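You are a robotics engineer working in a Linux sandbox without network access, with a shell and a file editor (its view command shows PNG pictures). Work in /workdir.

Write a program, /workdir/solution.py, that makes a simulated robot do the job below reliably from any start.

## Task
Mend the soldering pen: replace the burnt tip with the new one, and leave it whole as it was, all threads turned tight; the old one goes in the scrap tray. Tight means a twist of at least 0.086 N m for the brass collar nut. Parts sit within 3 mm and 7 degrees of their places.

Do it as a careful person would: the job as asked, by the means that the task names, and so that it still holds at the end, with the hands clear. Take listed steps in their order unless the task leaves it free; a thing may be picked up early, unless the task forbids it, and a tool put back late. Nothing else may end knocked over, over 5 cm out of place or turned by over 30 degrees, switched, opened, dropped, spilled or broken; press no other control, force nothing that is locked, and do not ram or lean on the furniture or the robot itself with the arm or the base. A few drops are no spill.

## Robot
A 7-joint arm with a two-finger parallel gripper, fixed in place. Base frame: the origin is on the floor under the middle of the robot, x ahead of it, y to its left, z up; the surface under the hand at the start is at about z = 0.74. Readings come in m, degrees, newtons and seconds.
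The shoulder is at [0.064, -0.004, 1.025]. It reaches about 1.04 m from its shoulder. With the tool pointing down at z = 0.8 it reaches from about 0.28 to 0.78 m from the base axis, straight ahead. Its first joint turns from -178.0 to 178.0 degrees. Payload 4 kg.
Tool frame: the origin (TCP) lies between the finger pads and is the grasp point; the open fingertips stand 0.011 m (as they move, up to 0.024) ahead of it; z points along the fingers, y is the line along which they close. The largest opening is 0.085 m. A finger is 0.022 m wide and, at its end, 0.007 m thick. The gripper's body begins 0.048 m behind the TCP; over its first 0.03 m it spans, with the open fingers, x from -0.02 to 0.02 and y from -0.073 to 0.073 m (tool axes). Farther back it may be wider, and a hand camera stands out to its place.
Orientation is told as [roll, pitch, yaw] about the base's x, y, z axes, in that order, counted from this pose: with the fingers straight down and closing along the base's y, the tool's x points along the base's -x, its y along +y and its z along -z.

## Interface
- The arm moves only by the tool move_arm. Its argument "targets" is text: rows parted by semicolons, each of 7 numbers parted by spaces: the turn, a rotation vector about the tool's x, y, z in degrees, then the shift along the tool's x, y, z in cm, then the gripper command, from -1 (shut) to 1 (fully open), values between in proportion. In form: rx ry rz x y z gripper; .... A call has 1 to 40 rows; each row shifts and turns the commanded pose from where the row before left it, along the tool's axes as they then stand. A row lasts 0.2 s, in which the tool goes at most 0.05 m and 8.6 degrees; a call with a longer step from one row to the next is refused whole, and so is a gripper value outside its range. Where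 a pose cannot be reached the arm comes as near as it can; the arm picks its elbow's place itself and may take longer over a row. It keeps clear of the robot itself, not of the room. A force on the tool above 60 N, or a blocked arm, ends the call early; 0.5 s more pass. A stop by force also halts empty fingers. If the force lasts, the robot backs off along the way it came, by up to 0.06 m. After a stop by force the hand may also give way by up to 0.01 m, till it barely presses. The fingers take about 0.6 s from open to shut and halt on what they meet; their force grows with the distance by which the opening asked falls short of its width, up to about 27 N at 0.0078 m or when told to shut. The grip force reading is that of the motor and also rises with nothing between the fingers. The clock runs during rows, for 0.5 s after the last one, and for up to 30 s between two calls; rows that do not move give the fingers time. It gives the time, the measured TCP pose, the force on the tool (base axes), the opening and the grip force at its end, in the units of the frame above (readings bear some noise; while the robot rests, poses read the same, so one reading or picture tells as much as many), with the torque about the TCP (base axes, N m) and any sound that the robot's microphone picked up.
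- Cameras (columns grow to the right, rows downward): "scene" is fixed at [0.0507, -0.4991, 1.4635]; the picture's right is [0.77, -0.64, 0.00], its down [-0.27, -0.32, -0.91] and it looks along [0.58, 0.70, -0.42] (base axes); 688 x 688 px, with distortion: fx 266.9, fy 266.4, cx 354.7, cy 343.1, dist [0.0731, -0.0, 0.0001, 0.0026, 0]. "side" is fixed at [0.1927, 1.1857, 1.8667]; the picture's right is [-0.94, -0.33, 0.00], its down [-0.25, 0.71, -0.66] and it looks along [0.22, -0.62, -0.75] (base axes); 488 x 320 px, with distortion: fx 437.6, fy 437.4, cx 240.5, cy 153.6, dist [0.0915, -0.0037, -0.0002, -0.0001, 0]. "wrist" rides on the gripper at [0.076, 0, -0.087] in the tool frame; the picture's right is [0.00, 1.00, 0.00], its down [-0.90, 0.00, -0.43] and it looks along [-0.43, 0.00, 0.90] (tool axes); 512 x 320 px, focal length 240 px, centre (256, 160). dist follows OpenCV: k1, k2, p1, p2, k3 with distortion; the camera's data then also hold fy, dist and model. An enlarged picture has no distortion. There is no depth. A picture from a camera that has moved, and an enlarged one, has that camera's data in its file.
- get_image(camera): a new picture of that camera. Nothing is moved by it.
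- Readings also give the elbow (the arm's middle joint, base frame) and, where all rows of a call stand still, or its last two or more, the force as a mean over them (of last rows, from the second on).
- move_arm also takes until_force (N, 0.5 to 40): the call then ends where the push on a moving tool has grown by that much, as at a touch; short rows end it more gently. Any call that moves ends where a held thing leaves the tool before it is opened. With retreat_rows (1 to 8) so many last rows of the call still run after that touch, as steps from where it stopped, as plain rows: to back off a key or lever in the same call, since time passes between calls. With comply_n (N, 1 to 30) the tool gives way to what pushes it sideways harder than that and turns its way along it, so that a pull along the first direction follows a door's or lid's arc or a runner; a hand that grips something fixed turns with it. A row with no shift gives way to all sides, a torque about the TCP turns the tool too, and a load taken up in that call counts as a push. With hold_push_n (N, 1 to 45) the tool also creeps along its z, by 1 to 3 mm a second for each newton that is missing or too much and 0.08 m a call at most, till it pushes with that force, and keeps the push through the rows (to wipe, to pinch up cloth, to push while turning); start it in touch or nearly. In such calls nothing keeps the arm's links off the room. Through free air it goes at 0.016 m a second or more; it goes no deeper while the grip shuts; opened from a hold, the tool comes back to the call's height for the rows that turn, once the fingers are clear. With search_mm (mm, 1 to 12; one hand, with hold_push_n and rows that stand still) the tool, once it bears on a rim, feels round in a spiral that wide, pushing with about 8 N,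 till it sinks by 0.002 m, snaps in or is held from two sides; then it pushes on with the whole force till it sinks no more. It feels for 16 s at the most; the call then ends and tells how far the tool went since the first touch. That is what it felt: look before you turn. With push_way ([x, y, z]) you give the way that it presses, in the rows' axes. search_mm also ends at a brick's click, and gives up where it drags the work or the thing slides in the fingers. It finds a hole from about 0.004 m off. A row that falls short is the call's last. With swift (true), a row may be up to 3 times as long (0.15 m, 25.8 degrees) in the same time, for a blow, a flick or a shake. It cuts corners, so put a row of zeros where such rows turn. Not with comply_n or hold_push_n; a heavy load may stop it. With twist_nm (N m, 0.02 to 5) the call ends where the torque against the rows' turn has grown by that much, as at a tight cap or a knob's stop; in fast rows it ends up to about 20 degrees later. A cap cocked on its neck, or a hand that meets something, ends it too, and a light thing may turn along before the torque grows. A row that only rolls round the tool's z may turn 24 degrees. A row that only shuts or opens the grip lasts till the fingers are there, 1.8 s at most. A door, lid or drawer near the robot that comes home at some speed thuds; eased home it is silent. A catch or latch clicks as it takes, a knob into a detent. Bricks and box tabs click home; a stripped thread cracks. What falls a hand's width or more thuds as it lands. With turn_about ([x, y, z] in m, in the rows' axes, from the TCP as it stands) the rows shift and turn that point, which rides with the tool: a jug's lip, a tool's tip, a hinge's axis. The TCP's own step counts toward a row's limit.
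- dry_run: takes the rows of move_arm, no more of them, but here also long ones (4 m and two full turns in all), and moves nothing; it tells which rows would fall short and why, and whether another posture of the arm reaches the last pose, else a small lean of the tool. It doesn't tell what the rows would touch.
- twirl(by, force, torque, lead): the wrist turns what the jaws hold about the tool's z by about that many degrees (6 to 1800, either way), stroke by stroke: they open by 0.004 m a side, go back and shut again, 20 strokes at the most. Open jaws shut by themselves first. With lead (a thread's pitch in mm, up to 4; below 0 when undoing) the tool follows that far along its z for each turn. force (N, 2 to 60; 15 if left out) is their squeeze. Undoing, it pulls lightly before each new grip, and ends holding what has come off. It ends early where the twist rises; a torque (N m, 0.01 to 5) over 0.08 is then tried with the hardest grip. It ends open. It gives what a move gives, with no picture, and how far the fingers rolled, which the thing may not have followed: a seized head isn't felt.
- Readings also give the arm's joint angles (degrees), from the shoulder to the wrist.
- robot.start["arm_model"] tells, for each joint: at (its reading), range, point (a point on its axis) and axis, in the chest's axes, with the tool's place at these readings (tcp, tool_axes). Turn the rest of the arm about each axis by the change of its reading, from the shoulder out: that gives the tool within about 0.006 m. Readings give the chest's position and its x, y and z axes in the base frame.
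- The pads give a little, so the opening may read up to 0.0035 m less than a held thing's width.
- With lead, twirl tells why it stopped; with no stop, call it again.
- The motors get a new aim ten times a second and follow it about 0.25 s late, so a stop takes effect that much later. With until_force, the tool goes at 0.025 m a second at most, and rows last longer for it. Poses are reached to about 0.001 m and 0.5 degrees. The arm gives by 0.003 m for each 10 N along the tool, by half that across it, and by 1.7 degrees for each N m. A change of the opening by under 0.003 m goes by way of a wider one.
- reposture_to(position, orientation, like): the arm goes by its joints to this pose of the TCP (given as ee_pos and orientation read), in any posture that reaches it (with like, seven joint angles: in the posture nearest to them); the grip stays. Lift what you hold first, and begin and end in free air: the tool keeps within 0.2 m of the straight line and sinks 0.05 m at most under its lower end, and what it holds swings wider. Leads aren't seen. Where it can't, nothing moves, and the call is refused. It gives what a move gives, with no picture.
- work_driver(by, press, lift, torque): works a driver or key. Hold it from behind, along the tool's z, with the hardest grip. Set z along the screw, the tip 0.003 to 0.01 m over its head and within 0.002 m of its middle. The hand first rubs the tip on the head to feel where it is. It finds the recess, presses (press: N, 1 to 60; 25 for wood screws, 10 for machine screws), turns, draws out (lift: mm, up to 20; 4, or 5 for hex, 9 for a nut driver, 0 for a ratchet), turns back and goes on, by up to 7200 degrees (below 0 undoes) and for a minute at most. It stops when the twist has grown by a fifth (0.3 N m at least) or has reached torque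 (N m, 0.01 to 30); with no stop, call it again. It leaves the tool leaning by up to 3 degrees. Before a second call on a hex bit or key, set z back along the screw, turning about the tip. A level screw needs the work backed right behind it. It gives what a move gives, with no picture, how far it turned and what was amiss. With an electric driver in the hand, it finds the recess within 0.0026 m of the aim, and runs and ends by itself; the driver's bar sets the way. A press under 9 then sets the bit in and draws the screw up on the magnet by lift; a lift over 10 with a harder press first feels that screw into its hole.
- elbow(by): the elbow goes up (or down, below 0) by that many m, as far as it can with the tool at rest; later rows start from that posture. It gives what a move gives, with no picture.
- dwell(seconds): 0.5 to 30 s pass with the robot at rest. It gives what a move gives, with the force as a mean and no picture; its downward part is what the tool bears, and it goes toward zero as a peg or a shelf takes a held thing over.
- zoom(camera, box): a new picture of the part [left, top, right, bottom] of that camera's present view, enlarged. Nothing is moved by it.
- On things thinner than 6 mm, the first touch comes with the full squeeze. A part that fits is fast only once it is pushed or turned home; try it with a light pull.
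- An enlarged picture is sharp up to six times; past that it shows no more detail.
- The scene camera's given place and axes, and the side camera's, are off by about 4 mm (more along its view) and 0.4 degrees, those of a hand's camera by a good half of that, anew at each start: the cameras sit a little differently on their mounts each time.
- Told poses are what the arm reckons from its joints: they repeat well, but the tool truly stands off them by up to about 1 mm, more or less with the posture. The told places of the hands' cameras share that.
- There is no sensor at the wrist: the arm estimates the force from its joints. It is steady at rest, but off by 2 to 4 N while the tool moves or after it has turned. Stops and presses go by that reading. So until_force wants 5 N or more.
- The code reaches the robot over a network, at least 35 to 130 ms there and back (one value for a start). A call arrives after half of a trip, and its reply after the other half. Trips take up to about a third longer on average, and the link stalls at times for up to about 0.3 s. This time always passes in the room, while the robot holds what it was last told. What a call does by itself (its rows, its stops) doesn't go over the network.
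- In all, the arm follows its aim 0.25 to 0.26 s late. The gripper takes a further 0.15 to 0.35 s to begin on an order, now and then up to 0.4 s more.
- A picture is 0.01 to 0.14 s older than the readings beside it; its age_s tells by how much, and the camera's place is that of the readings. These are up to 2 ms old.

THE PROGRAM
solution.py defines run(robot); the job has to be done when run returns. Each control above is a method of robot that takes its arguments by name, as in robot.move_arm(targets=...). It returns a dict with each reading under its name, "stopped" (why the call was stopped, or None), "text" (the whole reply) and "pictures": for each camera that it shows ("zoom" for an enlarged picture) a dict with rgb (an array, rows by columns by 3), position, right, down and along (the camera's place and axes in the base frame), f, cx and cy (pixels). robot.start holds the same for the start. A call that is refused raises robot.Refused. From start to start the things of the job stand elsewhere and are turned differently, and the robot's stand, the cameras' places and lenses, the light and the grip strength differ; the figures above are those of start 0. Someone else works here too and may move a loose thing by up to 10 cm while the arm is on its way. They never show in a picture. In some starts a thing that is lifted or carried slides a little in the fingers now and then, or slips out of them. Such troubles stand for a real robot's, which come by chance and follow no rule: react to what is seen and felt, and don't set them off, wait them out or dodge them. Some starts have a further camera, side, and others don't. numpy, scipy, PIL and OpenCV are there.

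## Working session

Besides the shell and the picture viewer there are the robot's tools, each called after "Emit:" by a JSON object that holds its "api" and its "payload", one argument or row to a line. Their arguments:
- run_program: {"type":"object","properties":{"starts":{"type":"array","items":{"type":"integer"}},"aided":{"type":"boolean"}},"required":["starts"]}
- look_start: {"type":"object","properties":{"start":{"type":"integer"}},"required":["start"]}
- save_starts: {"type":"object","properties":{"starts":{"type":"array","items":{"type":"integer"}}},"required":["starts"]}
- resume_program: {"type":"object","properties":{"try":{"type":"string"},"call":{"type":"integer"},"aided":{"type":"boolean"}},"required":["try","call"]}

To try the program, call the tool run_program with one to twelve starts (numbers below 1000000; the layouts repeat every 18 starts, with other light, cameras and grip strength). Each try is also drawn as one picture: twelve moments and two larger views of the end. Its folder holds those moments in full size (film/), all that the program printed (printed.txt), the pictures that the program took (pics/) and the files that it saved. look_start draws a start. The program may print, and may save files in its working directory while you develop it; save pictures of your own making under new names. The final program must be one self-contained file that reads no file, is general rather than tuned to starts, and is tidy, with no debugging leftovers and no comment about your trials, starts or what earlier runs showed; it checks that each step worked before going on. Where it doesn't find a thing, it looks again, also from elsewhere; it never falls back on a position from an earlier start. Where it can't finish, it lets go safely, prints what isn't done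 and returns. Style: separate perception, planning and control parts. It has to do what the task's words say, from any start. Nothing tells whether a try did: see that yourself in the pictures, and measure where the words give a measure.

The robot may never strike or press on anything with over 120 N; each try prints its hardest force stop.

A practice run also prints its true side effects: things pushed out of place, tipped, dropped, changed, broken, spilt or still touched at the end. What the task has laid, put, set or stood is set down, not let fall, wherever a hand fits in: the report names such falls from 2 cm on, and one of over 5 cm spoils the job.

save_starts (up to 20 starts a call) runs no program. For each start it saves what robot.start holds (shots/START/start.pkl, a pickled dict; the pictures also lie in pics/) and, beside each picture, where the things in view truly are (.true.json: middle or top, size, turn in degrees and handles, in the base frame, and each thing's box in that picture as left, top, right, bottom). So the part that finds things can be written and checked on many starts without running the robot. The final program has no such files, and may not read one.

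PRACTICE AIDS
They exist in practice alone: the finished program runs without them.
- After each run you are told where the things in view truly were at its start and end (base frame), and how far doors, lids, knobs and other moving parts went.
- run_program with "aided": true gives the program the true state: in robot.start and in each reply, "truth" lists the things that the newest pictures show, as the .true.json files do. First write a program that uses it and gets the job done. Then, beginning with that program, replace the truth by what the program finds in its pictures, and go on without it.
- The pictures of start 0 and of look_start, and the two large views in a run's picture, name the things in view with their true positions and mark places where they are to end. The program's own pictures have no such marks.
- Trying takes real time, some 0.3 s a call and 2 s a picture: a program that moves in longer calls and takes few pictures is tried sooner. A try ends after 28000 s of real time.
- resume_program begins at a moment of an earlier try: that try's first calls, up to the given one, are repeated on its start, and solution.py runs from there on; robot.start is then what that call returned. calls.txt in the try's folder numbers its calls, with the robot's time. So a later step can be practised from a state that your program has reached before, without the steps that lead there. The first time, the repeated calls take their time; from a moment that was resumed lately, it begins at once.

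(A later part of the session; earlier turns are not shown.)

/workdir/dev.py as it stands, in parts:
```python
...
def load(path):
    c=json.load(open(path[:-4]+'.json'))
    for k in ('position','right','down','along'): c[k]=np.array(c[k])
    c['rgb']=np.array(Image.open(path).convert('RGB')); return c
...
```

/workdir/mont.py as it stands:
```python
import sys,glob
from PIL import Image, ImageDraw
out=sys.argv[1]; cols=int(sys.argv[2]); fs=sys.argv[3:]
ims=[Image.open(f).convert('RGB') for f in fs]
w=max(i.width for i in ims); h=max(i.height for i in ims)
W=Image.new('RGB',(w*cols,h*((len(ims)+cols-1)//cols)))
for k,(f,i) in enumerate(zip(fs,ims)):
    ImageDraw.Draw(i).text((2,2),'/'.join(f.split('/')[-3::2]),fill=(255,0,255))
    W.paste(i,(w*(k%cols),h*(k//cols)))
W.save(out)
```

```bash
cd /workdir && cat > ds.py <<'E'
import pickle,glob,os,numpy as np
from PIL import Image
def run(d):
    L=pickle.load(open(d+'/log.pkl','rb'))
    fs=[f for f in sorted(glob.glob(d+'/pics/*.png')) if not os.path.basename(f).startswith('000')]
    assert len(fs)==len(L),(len(fs),len(L))
    for e,f in zip(L,fs): e['file']=f
    return L
def pic(e):
    c={k:(np.array(v) if isinstance(v,(list,tuple)) else v) for k,v in e['pic'].items()}
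    c['rgb']=np.array(Image.open(e['file']).convert('RGB')); return c
def tagged(tag,pat='runs/011_*'):
    return [e for d in sorted(glob.glob(pat)) if os.path.exists(d+'/log.pkl') for e in run(d) if e['tag']==tag]
if __name__=='__main__':
    import sys
    print(' '.join(e['file'] for t in sys.argv[2:] for e in tagged(t,sys.argv[1])))
E
python3 mont.py /tmp/m.png 3 $(python3 ds.py runs/011_start7 bar_grip bar_up bar_pre bar2_grip bar2_up bar2_pre old_up new_up new_pre); grep -n "0.82 \]\|0.794\]\|1.015\]" runs/011_start7/printed.txt | cut -c1-330
```

```text
108:go[0.55  0.334 0.794] 192.1 [0.55, 0.3339, 0.7938] [-0.1, 0.0, -74.7] F [-0.2, -1.8, 0.4] -0.23 w 0.0343 0.1 [30, 53, -7, 72, 7, 56, 66]   
109:go[0.55  0.334 0.794] 193.3 [0.5499, 0.3337, 0.7937] [-0.1, 0.0, -74.7] F [-0.5, -1.4, 0.8] -0.18 w 0.0103 21.6 [30, 53, -7, 72, 7, 56, 66]   
110:go[0.55  0.334 0.82 ] 194.9 [0.5498, 0.3337, 0.82] [0.0, 0.0, -74.7] F [-2.1, -0.1, -0.6] -0.21 w 0.0103 21.5 [30, 51, -8, 71, 7, 59, 67]    | bar ([0.55, 0.333, 0.788], -142.0, 0) | nut ([0.55, 0.334, 0.762], -145.0, 0)
111:go[0.55  0.334 1.015] 197.3 [0.5511, 0.3341, 1.0142] [-0.1, 0.0, -74.7] F [-0.1, -1.0, -0.5] -0.2 w 0.0103 21.6 [30, 42, -9, 51, 6, 88, 68]    | bar ([0.551, 0.333, 0.982], -142.0, 0) | nut ([0.551, 0.334, 0.956], -145.0, 1)
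112:go[0.55  0.25  1.015] 199.9 [0.5509, 0.2495, 1.0146] [0.2, 0.1, 0.0] F [1.4, 0.4, 0.0] 0.01 w 0.0103 21.6 [14, 37, -25, 63, 14, 83, 143]    | bar ([0.551, 0.25, 0.983], -67.0, 0) | nut ([0.551, 0.25, 0.956], -71.0, 0)
```

View /tmp/m.png

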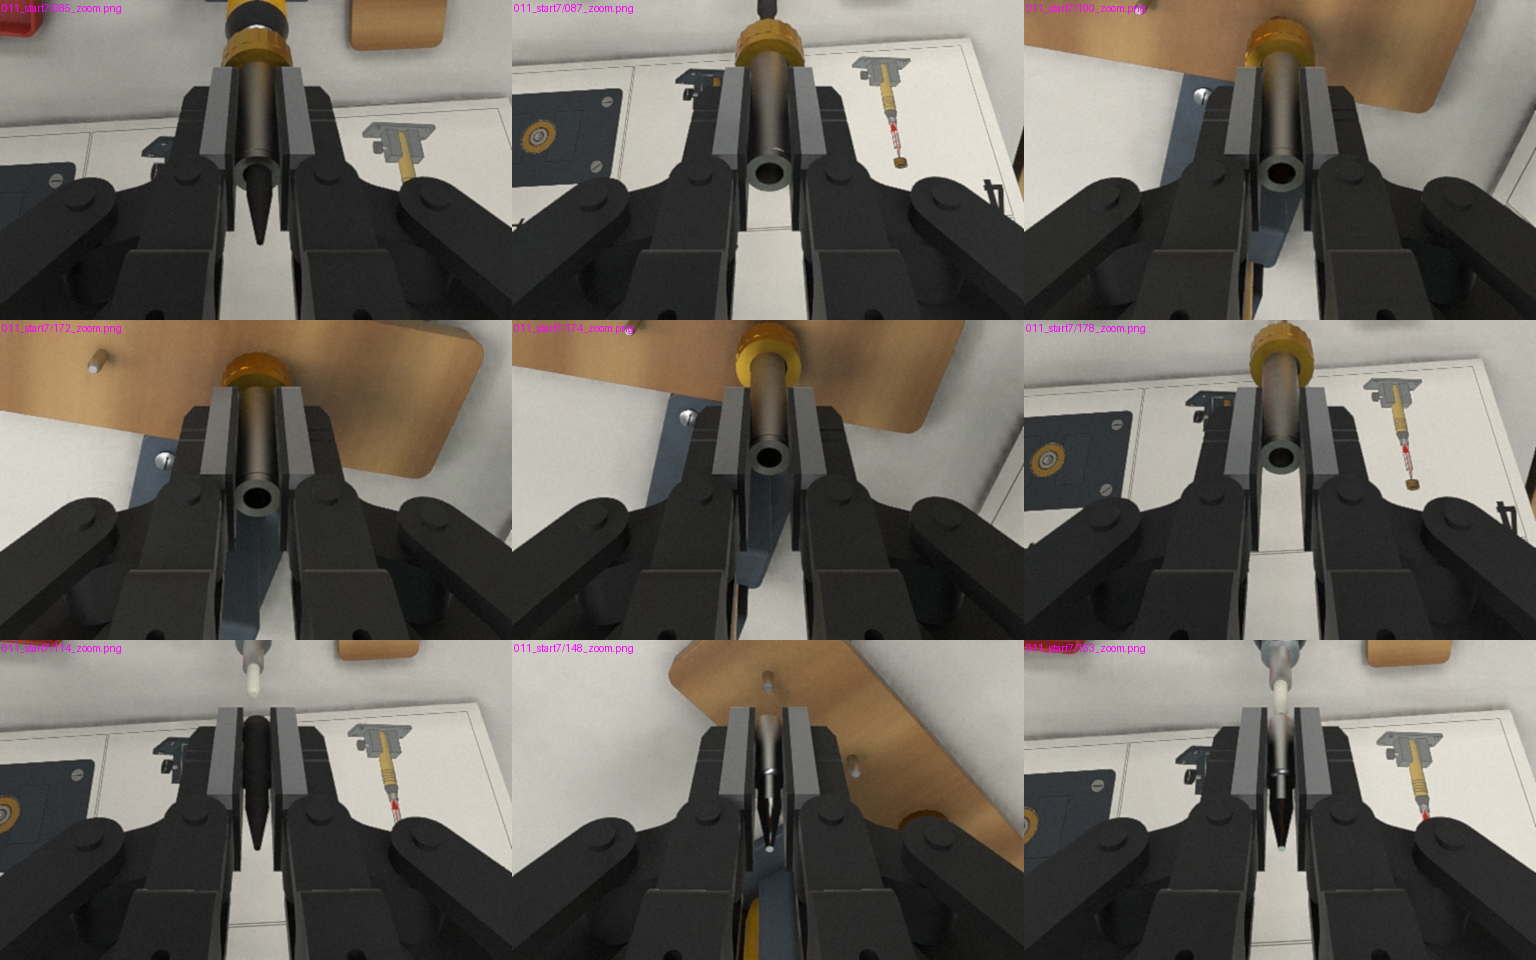

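```bash
cd /workdir && python3 mont.py /tmp/m.png 3 $(python3 ds.py 'runs/011_*' over); python3 mont.py /tmp/m2.png 3 $(python3 ds.py 'runs/011_*' new0) 
```

```text
(no output)
```

View /tmp/m.png

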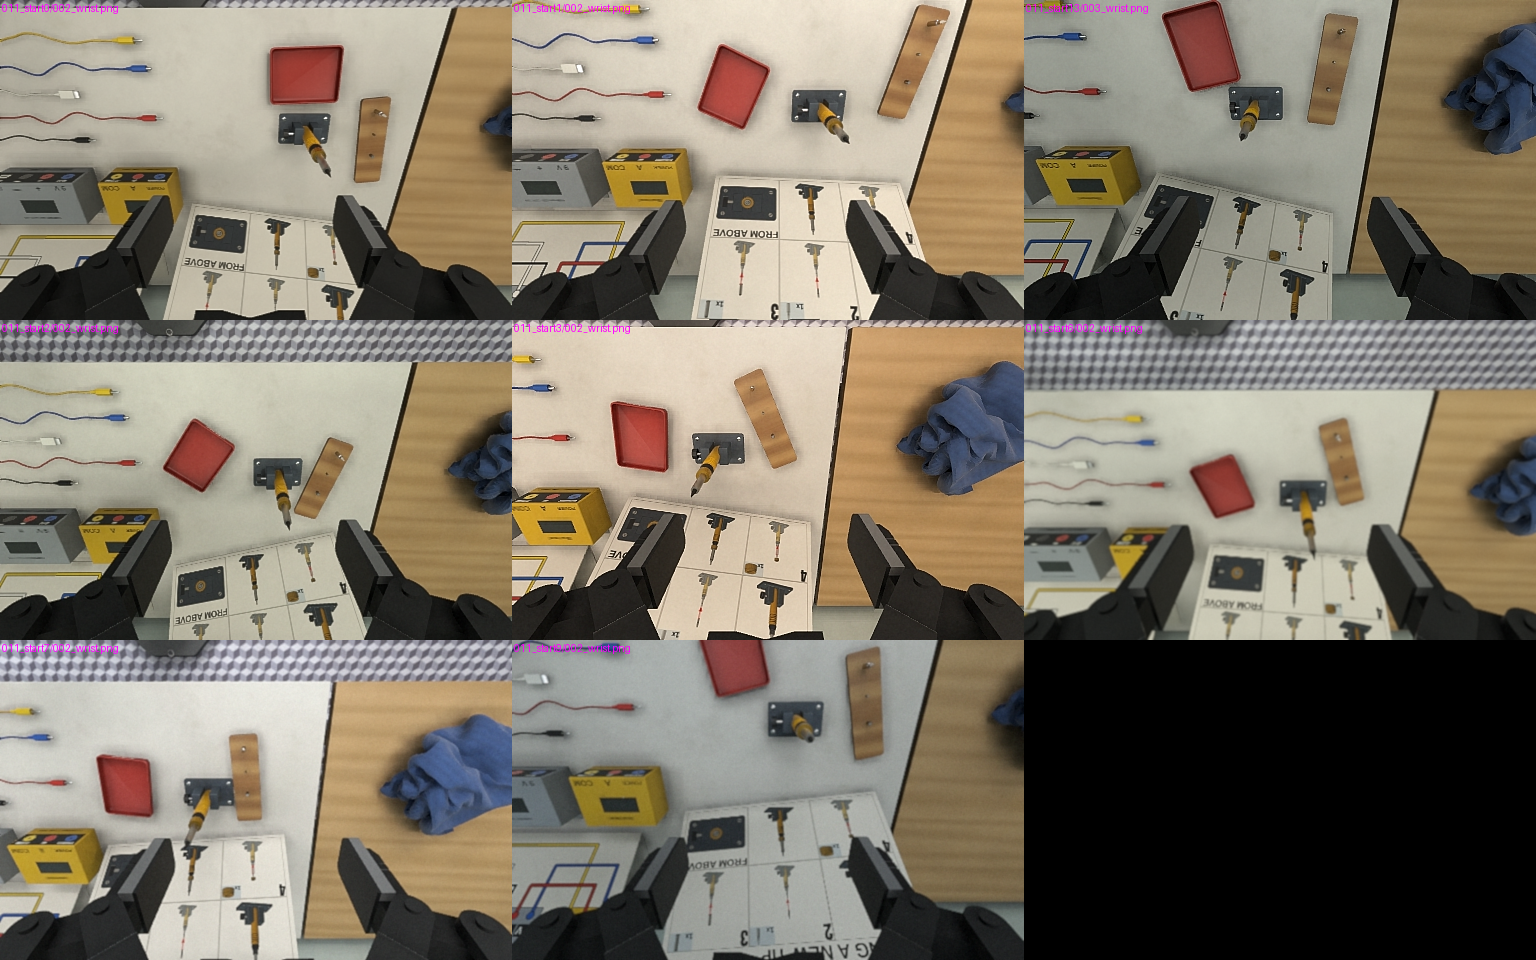

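View /tmp/m2.png

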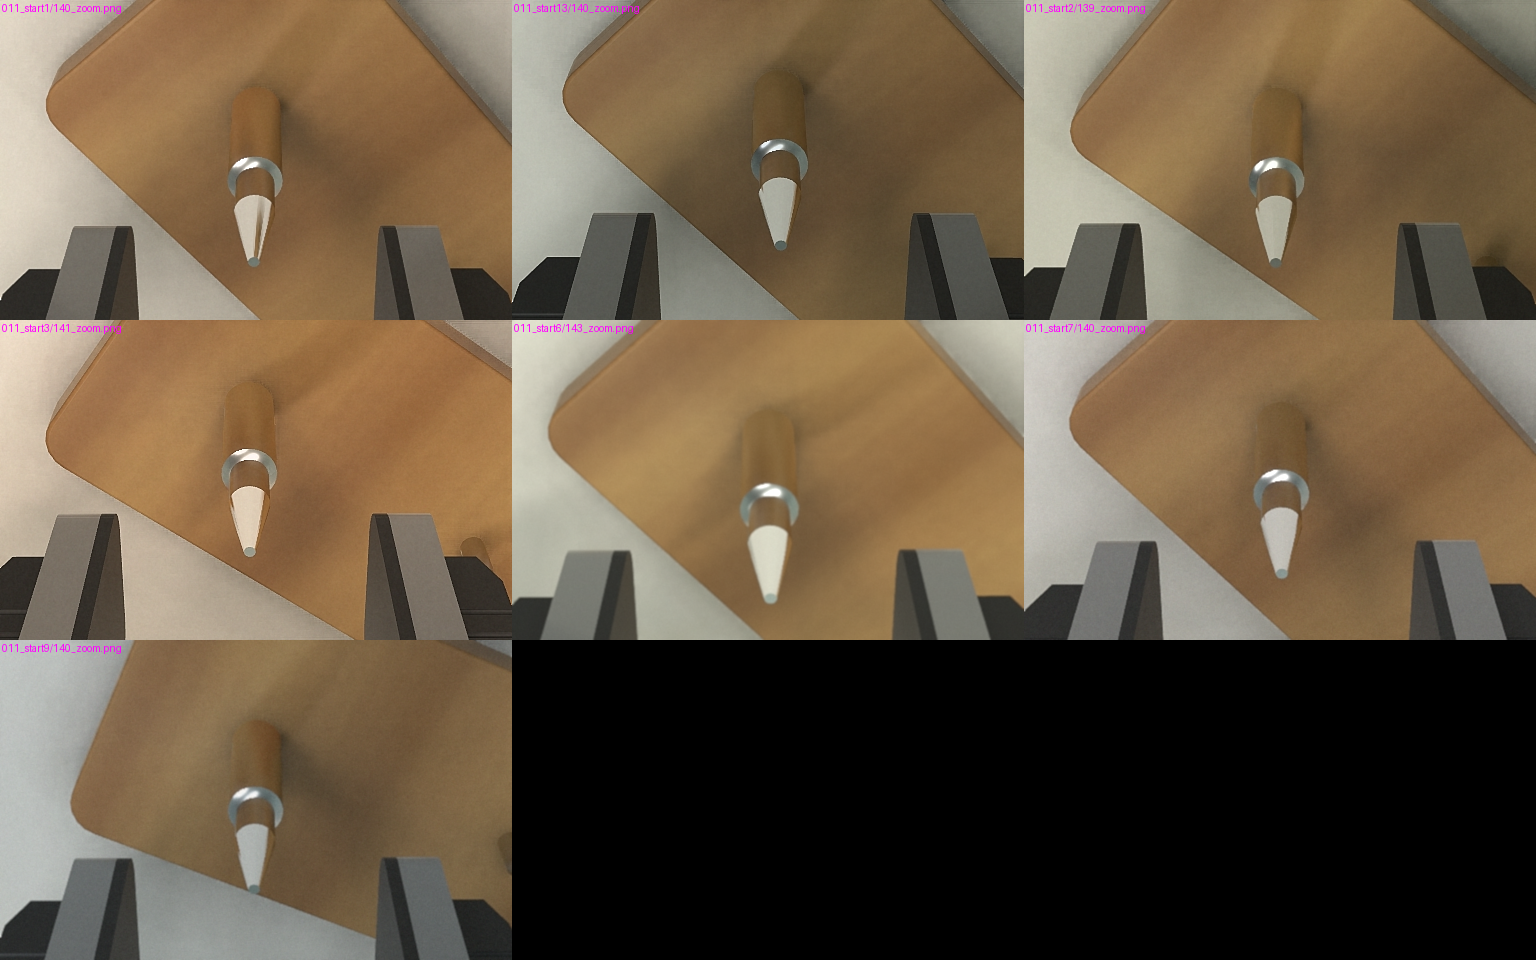

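```bash
cd /workdir && python3 mont.py /tmp/m.png 4 $(python3 ds.py 'runs/011_*' pen0 pen-175); python3 mont.py /tmp/m2.png 4 $(python3 ds.py 'runs/011_*' fl bare) 
```

```text
(no output)
```

View /tmp/m.png

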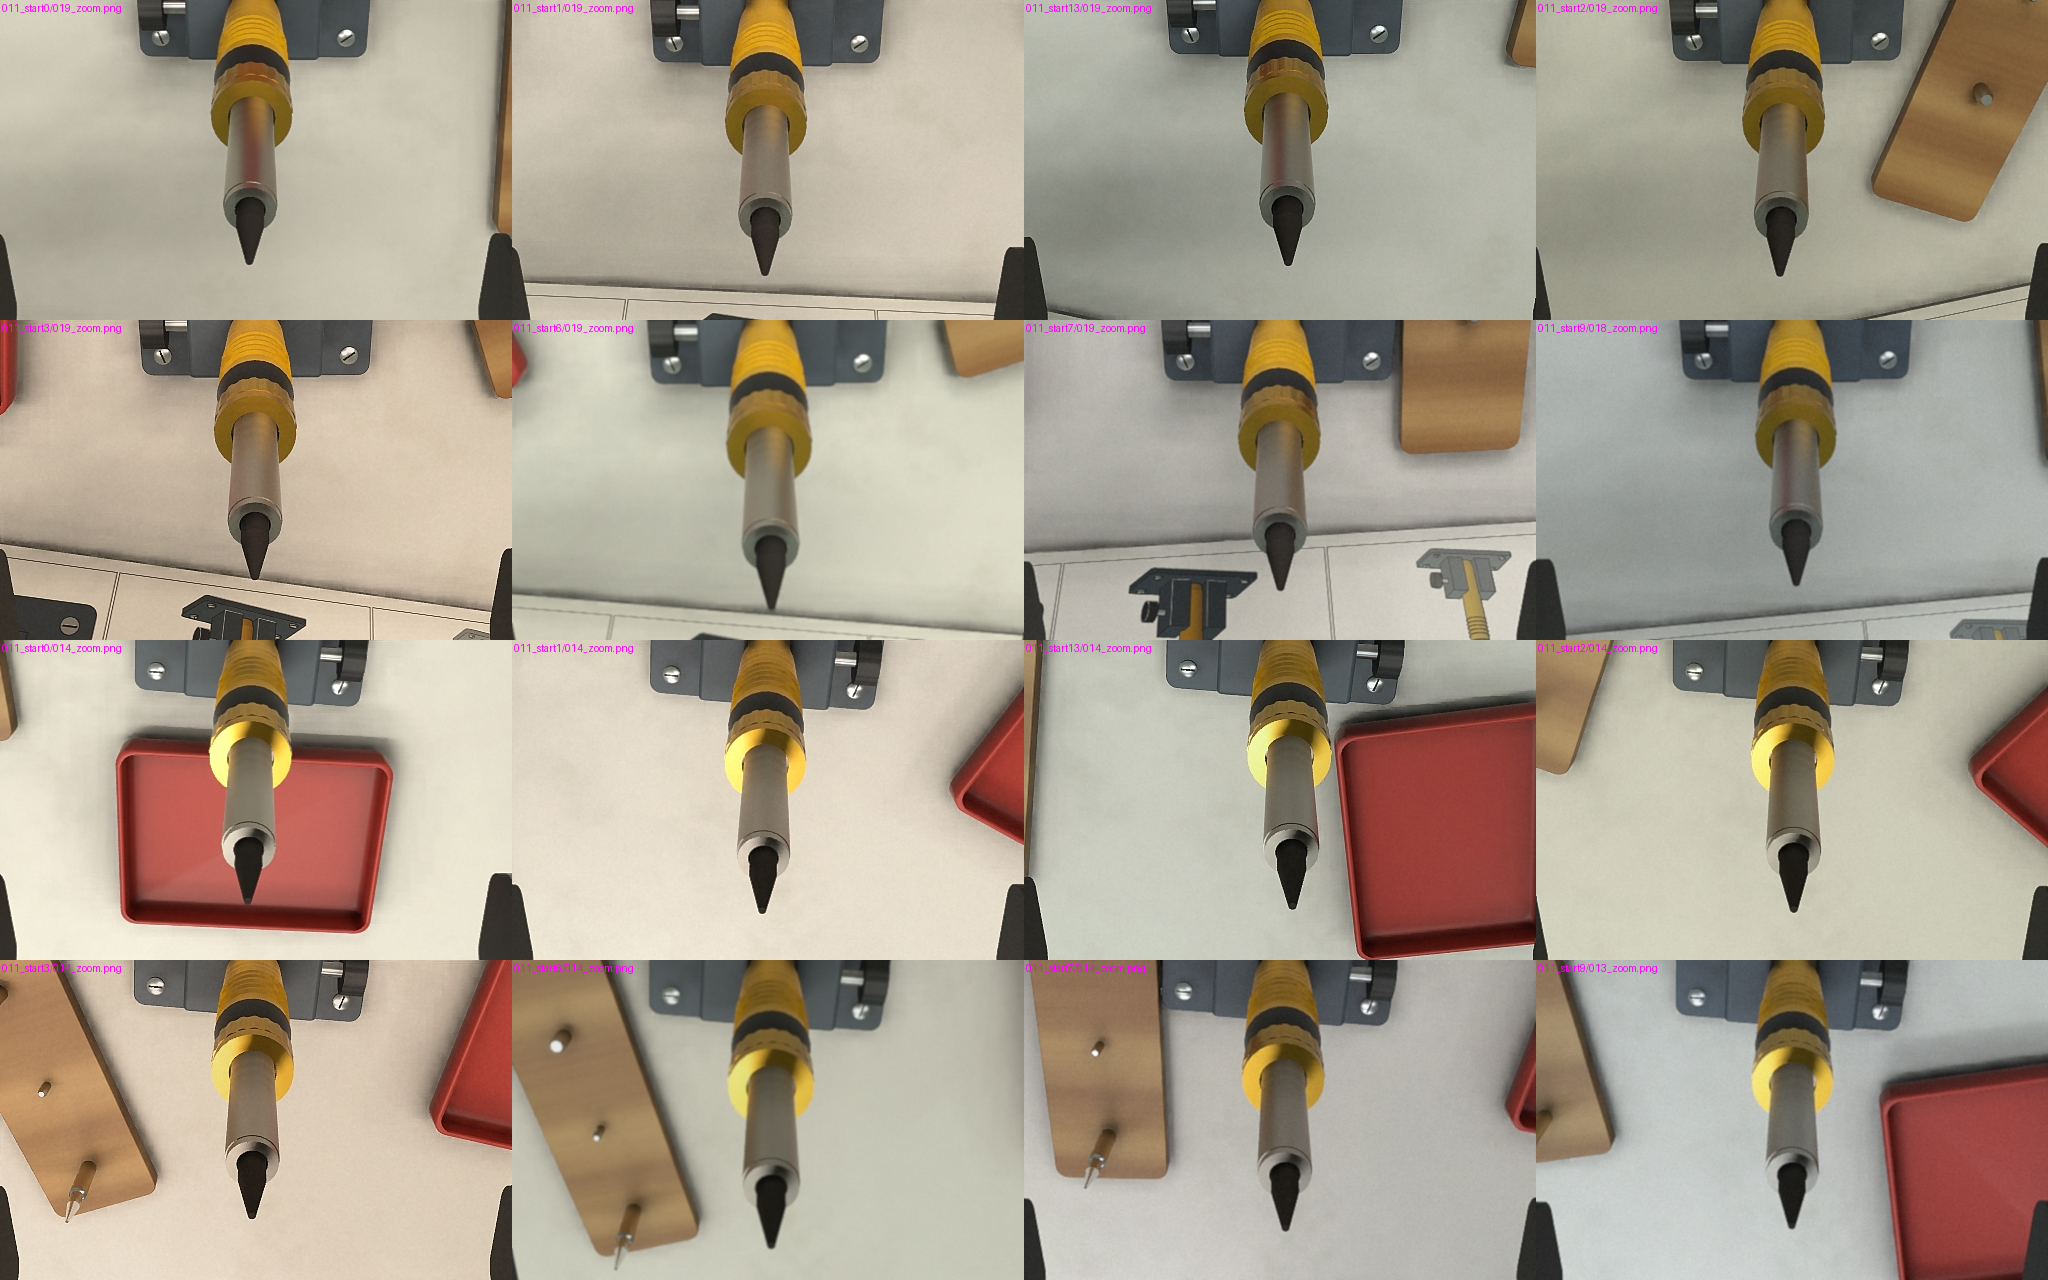

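View /tmp/m2.png

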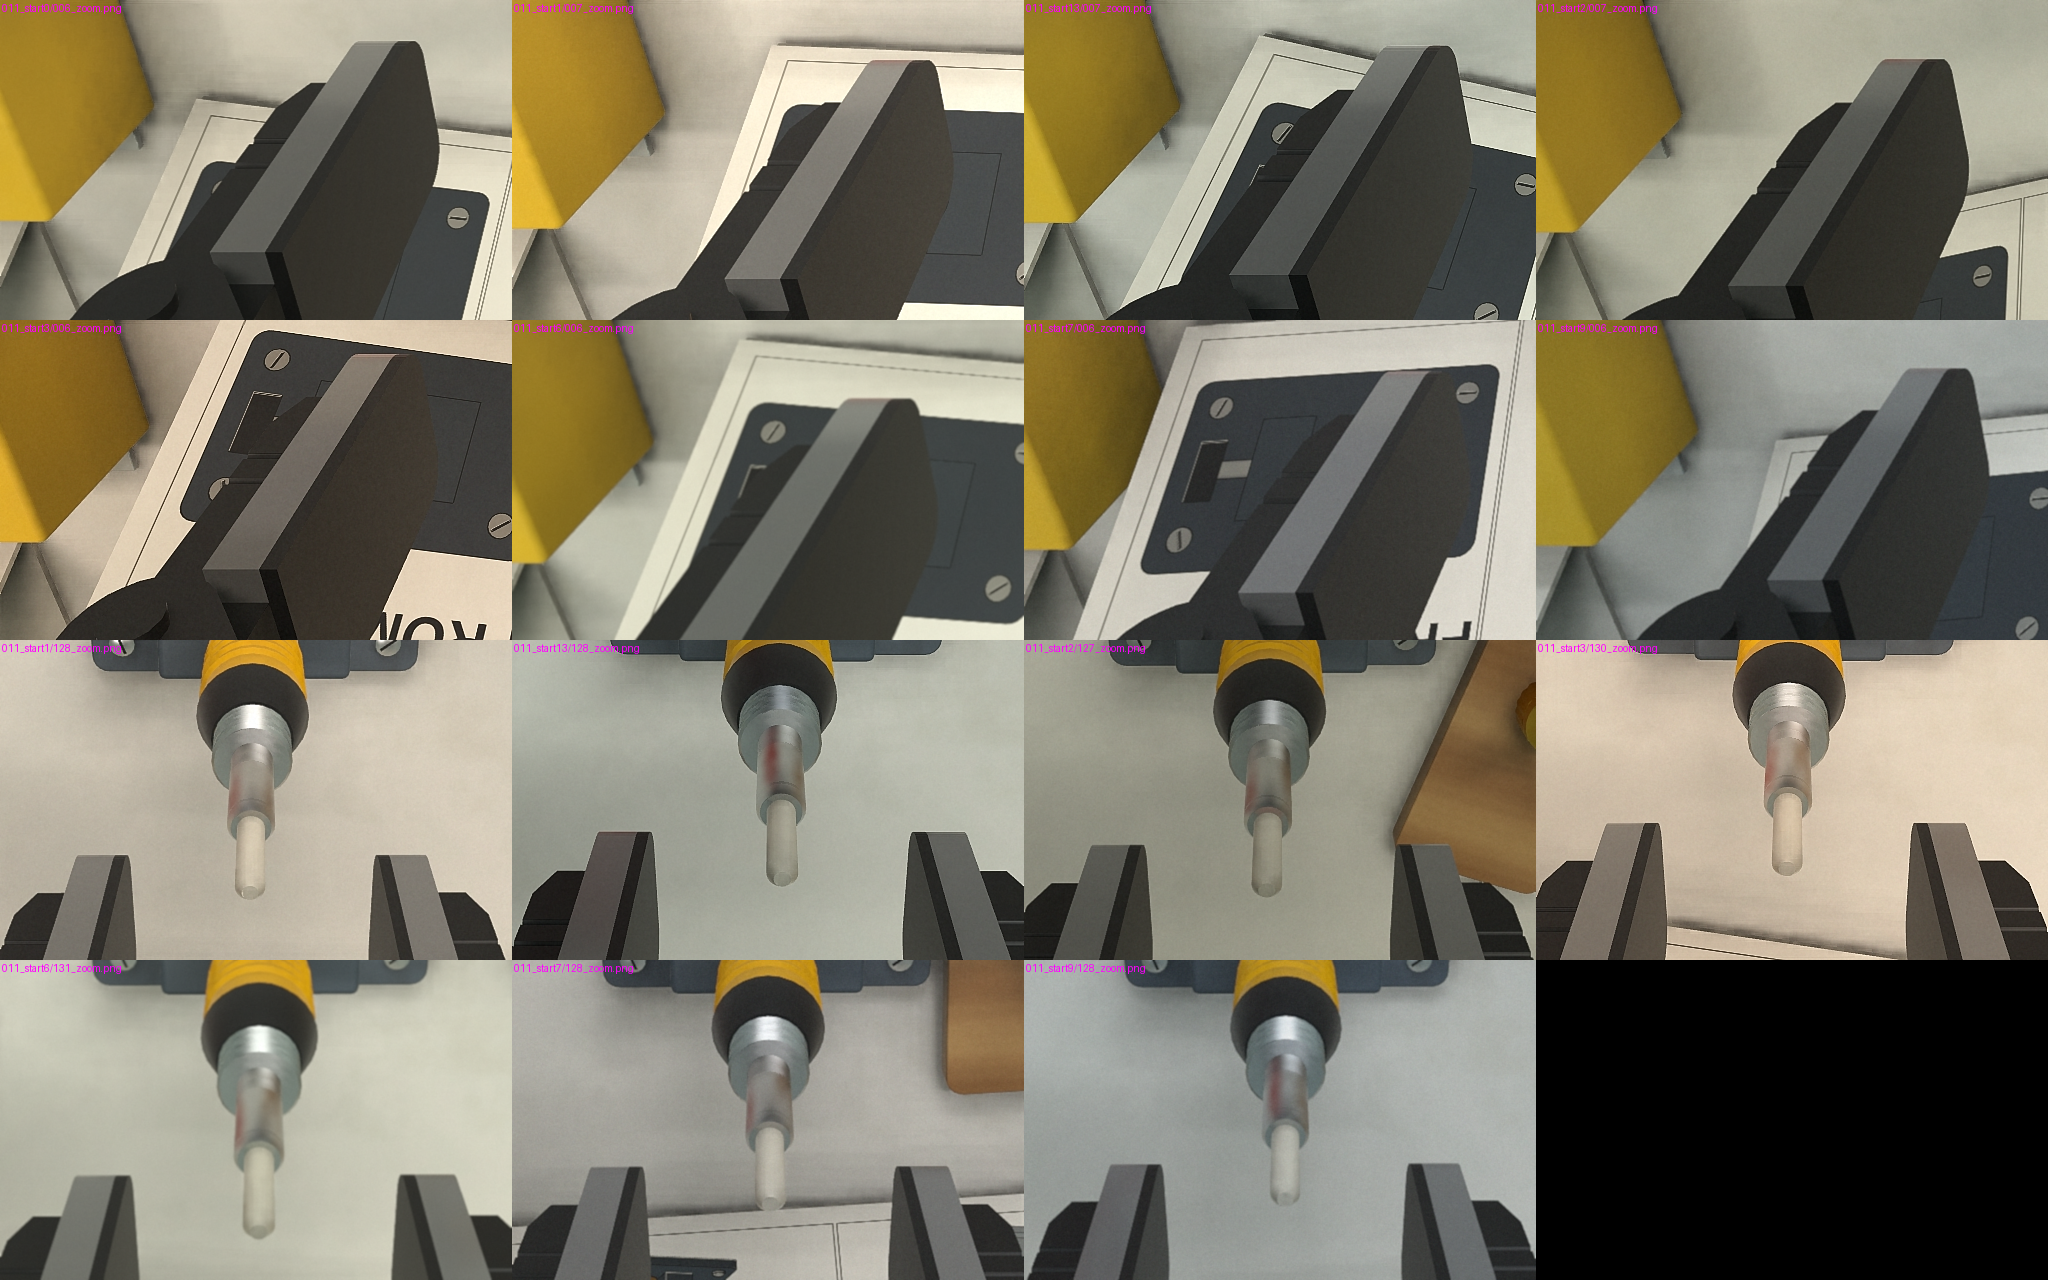

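```bash
cd /workdir && python3 - <<'E'
import ds,numpy as np,json,glob
from scipy.spatial.transform import Rotation as Rot
R0=np.diag([-1.,1,-1])
for tag in('over','pen0'):
  for e in ds.tagged(tag):
    c=ds.pic(e); P=np.array(e['r']['ee_pos']); R=Rot.from_euler('xyz',e['r']['orientation'],degrees=True).as_matrix()@R0
    print(e['file'],np.round(R.T@(c['position']-P),4),np.round(R.T@c['along'],4),np.round(R.T@c['right'],4),c['f'],c['cx'],c['cy'])
print(e['pic'],e['r'])
S={}
for s in range(18):
    for f in glob.glob(f'/workdir/shots/{s}/pics/*.true.json'):
        j=json.load(open(f))
        for t in (j if isinstance(j,list) else j.get('things',j)):
            S.setdefault(t['name'],set()).add((tuple(t.get('size',[])),(t.get('centre') or t.get('top'))[2]))
for k,v in S.items(): print(k,list(v)[:4])
E
```

```text
runs/011_start0/pics/002_wrist.png [ 0.076   0.     -0.0861] [-0.4339  0.0033  0.901 ] [ 4.0e-04  1.0e+00 -3.3e-03] 239.7 256.0 160.0
runs/011_start1/pics/002_wrist.png [ 0.076   0.0002 -0.0859] [-0.4312  0.0014  0.9022] [-8.0e-04  1.0e+00 -1.8e-03] 239.7 256.0 160.0
runs/011_start13/pics/003_wrist.png [ 0.0755 -0.0001 -0.0866] [-4.295e-01 -2.000e-04  9.031e-01] [-3.e-04  1.e+00  1.e-04] 239.7 256.0 160.0
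runs/011_start2/pics/002_wrist.png [ 0.0759  0.     -0.0868] [-4.309e-01  3.000e-04  9.025e-01] [-1.e-03  1.e+00 -8.e-04] 239.7 256.0 160.0
runs/011_start3/pics/002_wrist.png [ 0.076   0.0002 -0.0868] [-4.311e-01 -4.000e-04  9.023e-01] [8.e-04 1.e+00 9.e-04] 239.7 256.0 160.0
runs/011_start6/pics/002_wrist.png [ 0.0757  0.0002 -0.0865] [-4.292e-01  7.000e-04  9.032e-01] [-9.0e-04  1.0e+00 -1.1e-03] 239.7 256.0 160.0
runs/011_start7/pics/002_wrist.png [ 0.0754 -0.0002 -0.0861] [-0.4315 -0.0013  0.9022] [6.0e-04 1.0e+00 1.6e-03] 239.7 256.0 160.0
runs/011_start9/pics/002_wrist.png [ 0.0759 -0.0002 -0.0863] [-0.4328 -0.0027  0.9015] [-6.0e-04  1.0e+00  2.6e-03] 239.7 256.0 160.0
runs/011_start0/pics/019_zoom.png [ 0.0753  0.0001 -0.0866] [-0.4318  0.0032  0.902 ] [ 0.0016  1.     -0.0029] 697.3 256.0 130.9
runs/011_start1/pics/019_zoom.png [ 0.0757 -0.0003 -0.0869] [-4.297e-01  7.000e-04  9.030e-01] [-7.0e-04  1.0e+00 -1.1e-03] 697.3 256.0 130.9
runs/011_start13/pics/019_zoom.png [ 0.0759  0.0001 -0.0866] [-0.43    0.001   0.9028] [ 1.8e-03  1.0e+00 -3.0e-04] 697.3 256.0 130.9
runs/011_start2/pics/019_zoom.png [ 0.0759  0.0003 -0.0868] [-4.311e-01 -8.000e-04  9.023e-01] [-3.e-04  1.e+00  8.e-04] 697.3 258.9 128.0
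runs/011_start3/pics/019_zoom.png [ 0.0758  0.0001 -0.0866] [-4.303e-01 -1.000e-04  9.027e-01] [1.7e-03 1.0e+00 9.0e-04] 697.3 258.9 130.9
runs/011_start6/pics/019_zoom.png [ 0.0758 -0.0001 -0.0863] [-0.4295  0.0014  0.903 ] [ 0.0012  1.     -0.001 ] 697.3 256.0 130.9
runs/011_start7/pics/019_zoom.png [ 0.0749  0.0002 -0.0866] [-0.4296  0.      0.9031] [2.e-04 1.e+00 1.e-04] 697.3 256.0 130.9
runs/011_start9/pics/018_zoom.png [ 0.0753  0.0001 -0.0866] [-0.4313 -0.0025  0.9023] [-0.0016  1.      0.002 ] 697.3 258.9 130.9
{'position': array([0.3245, 0.3997, 1.0464]), 'right': array([-1.9e-03,  1.0e+00, -2.0e-04]), 'down': array([0.9008, 0.0018, 0.4344]), 'along': array([ 4.344e-01,  6.000e-04, -9.008e-01]), 'f': 697.3, 'cx': 258.9, 'cy': 130.9, 'age_s': 0.036} {'t': 16.3, 'ee_pos': [0.4001, 0.4, 0.9601], 'orientation': [0.1, -0.2, 0.2], 'grip_width': 0.0853, 'joint angles': [50.4, 32.9, 1.5, 77.2, -0.8, 69.7, 131.3]}
new tip [((0.008, 0.008, 0.045), 0.772)]
steel barrel [((0.015, 0.015, 0.051), 0.902)]
brass collar nut [((0.022, 0.021, 0.013), 0.875)]
scrap [((0.094, 0.124), 0.744)]
yellow patch plug [((0.012, 0.012, 0.054), 0.746)]
blue patch plug [((0.012, 0.012, 0.048), 0.746)]
red patch plug [((0.012, 0.012, 0.054), 0.746)]
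scrap tray [((0.1, 0.13, 0.018), 0.749)]
burnt tip [((0.008, 0.008, 0.045), 0.922)]
wooden tip rest [((0.056, 0.19, 0.022), 0.751)]
```

```bash
cd /workdir && python3 - <<'E'
import ds
from PIL import Image
W=Image.new('RGB',(2000,1280))
x=0
for tag,pat in(('pen0','runs/011_start1'),('pen-90','runs/011_start1'),('old','runs/011_start1'),('new_on','runs/011_start1')):
    e=ds.tagged(tag,pat)[0]; im=Image.open(e['file']).crop((190,0,315,320)).resize((500,1280),Image.BICUBIC); W.paste(im,(x,0)); x+=500
W.save('/tmp/m.png')
E
```

```text
(no output)
```

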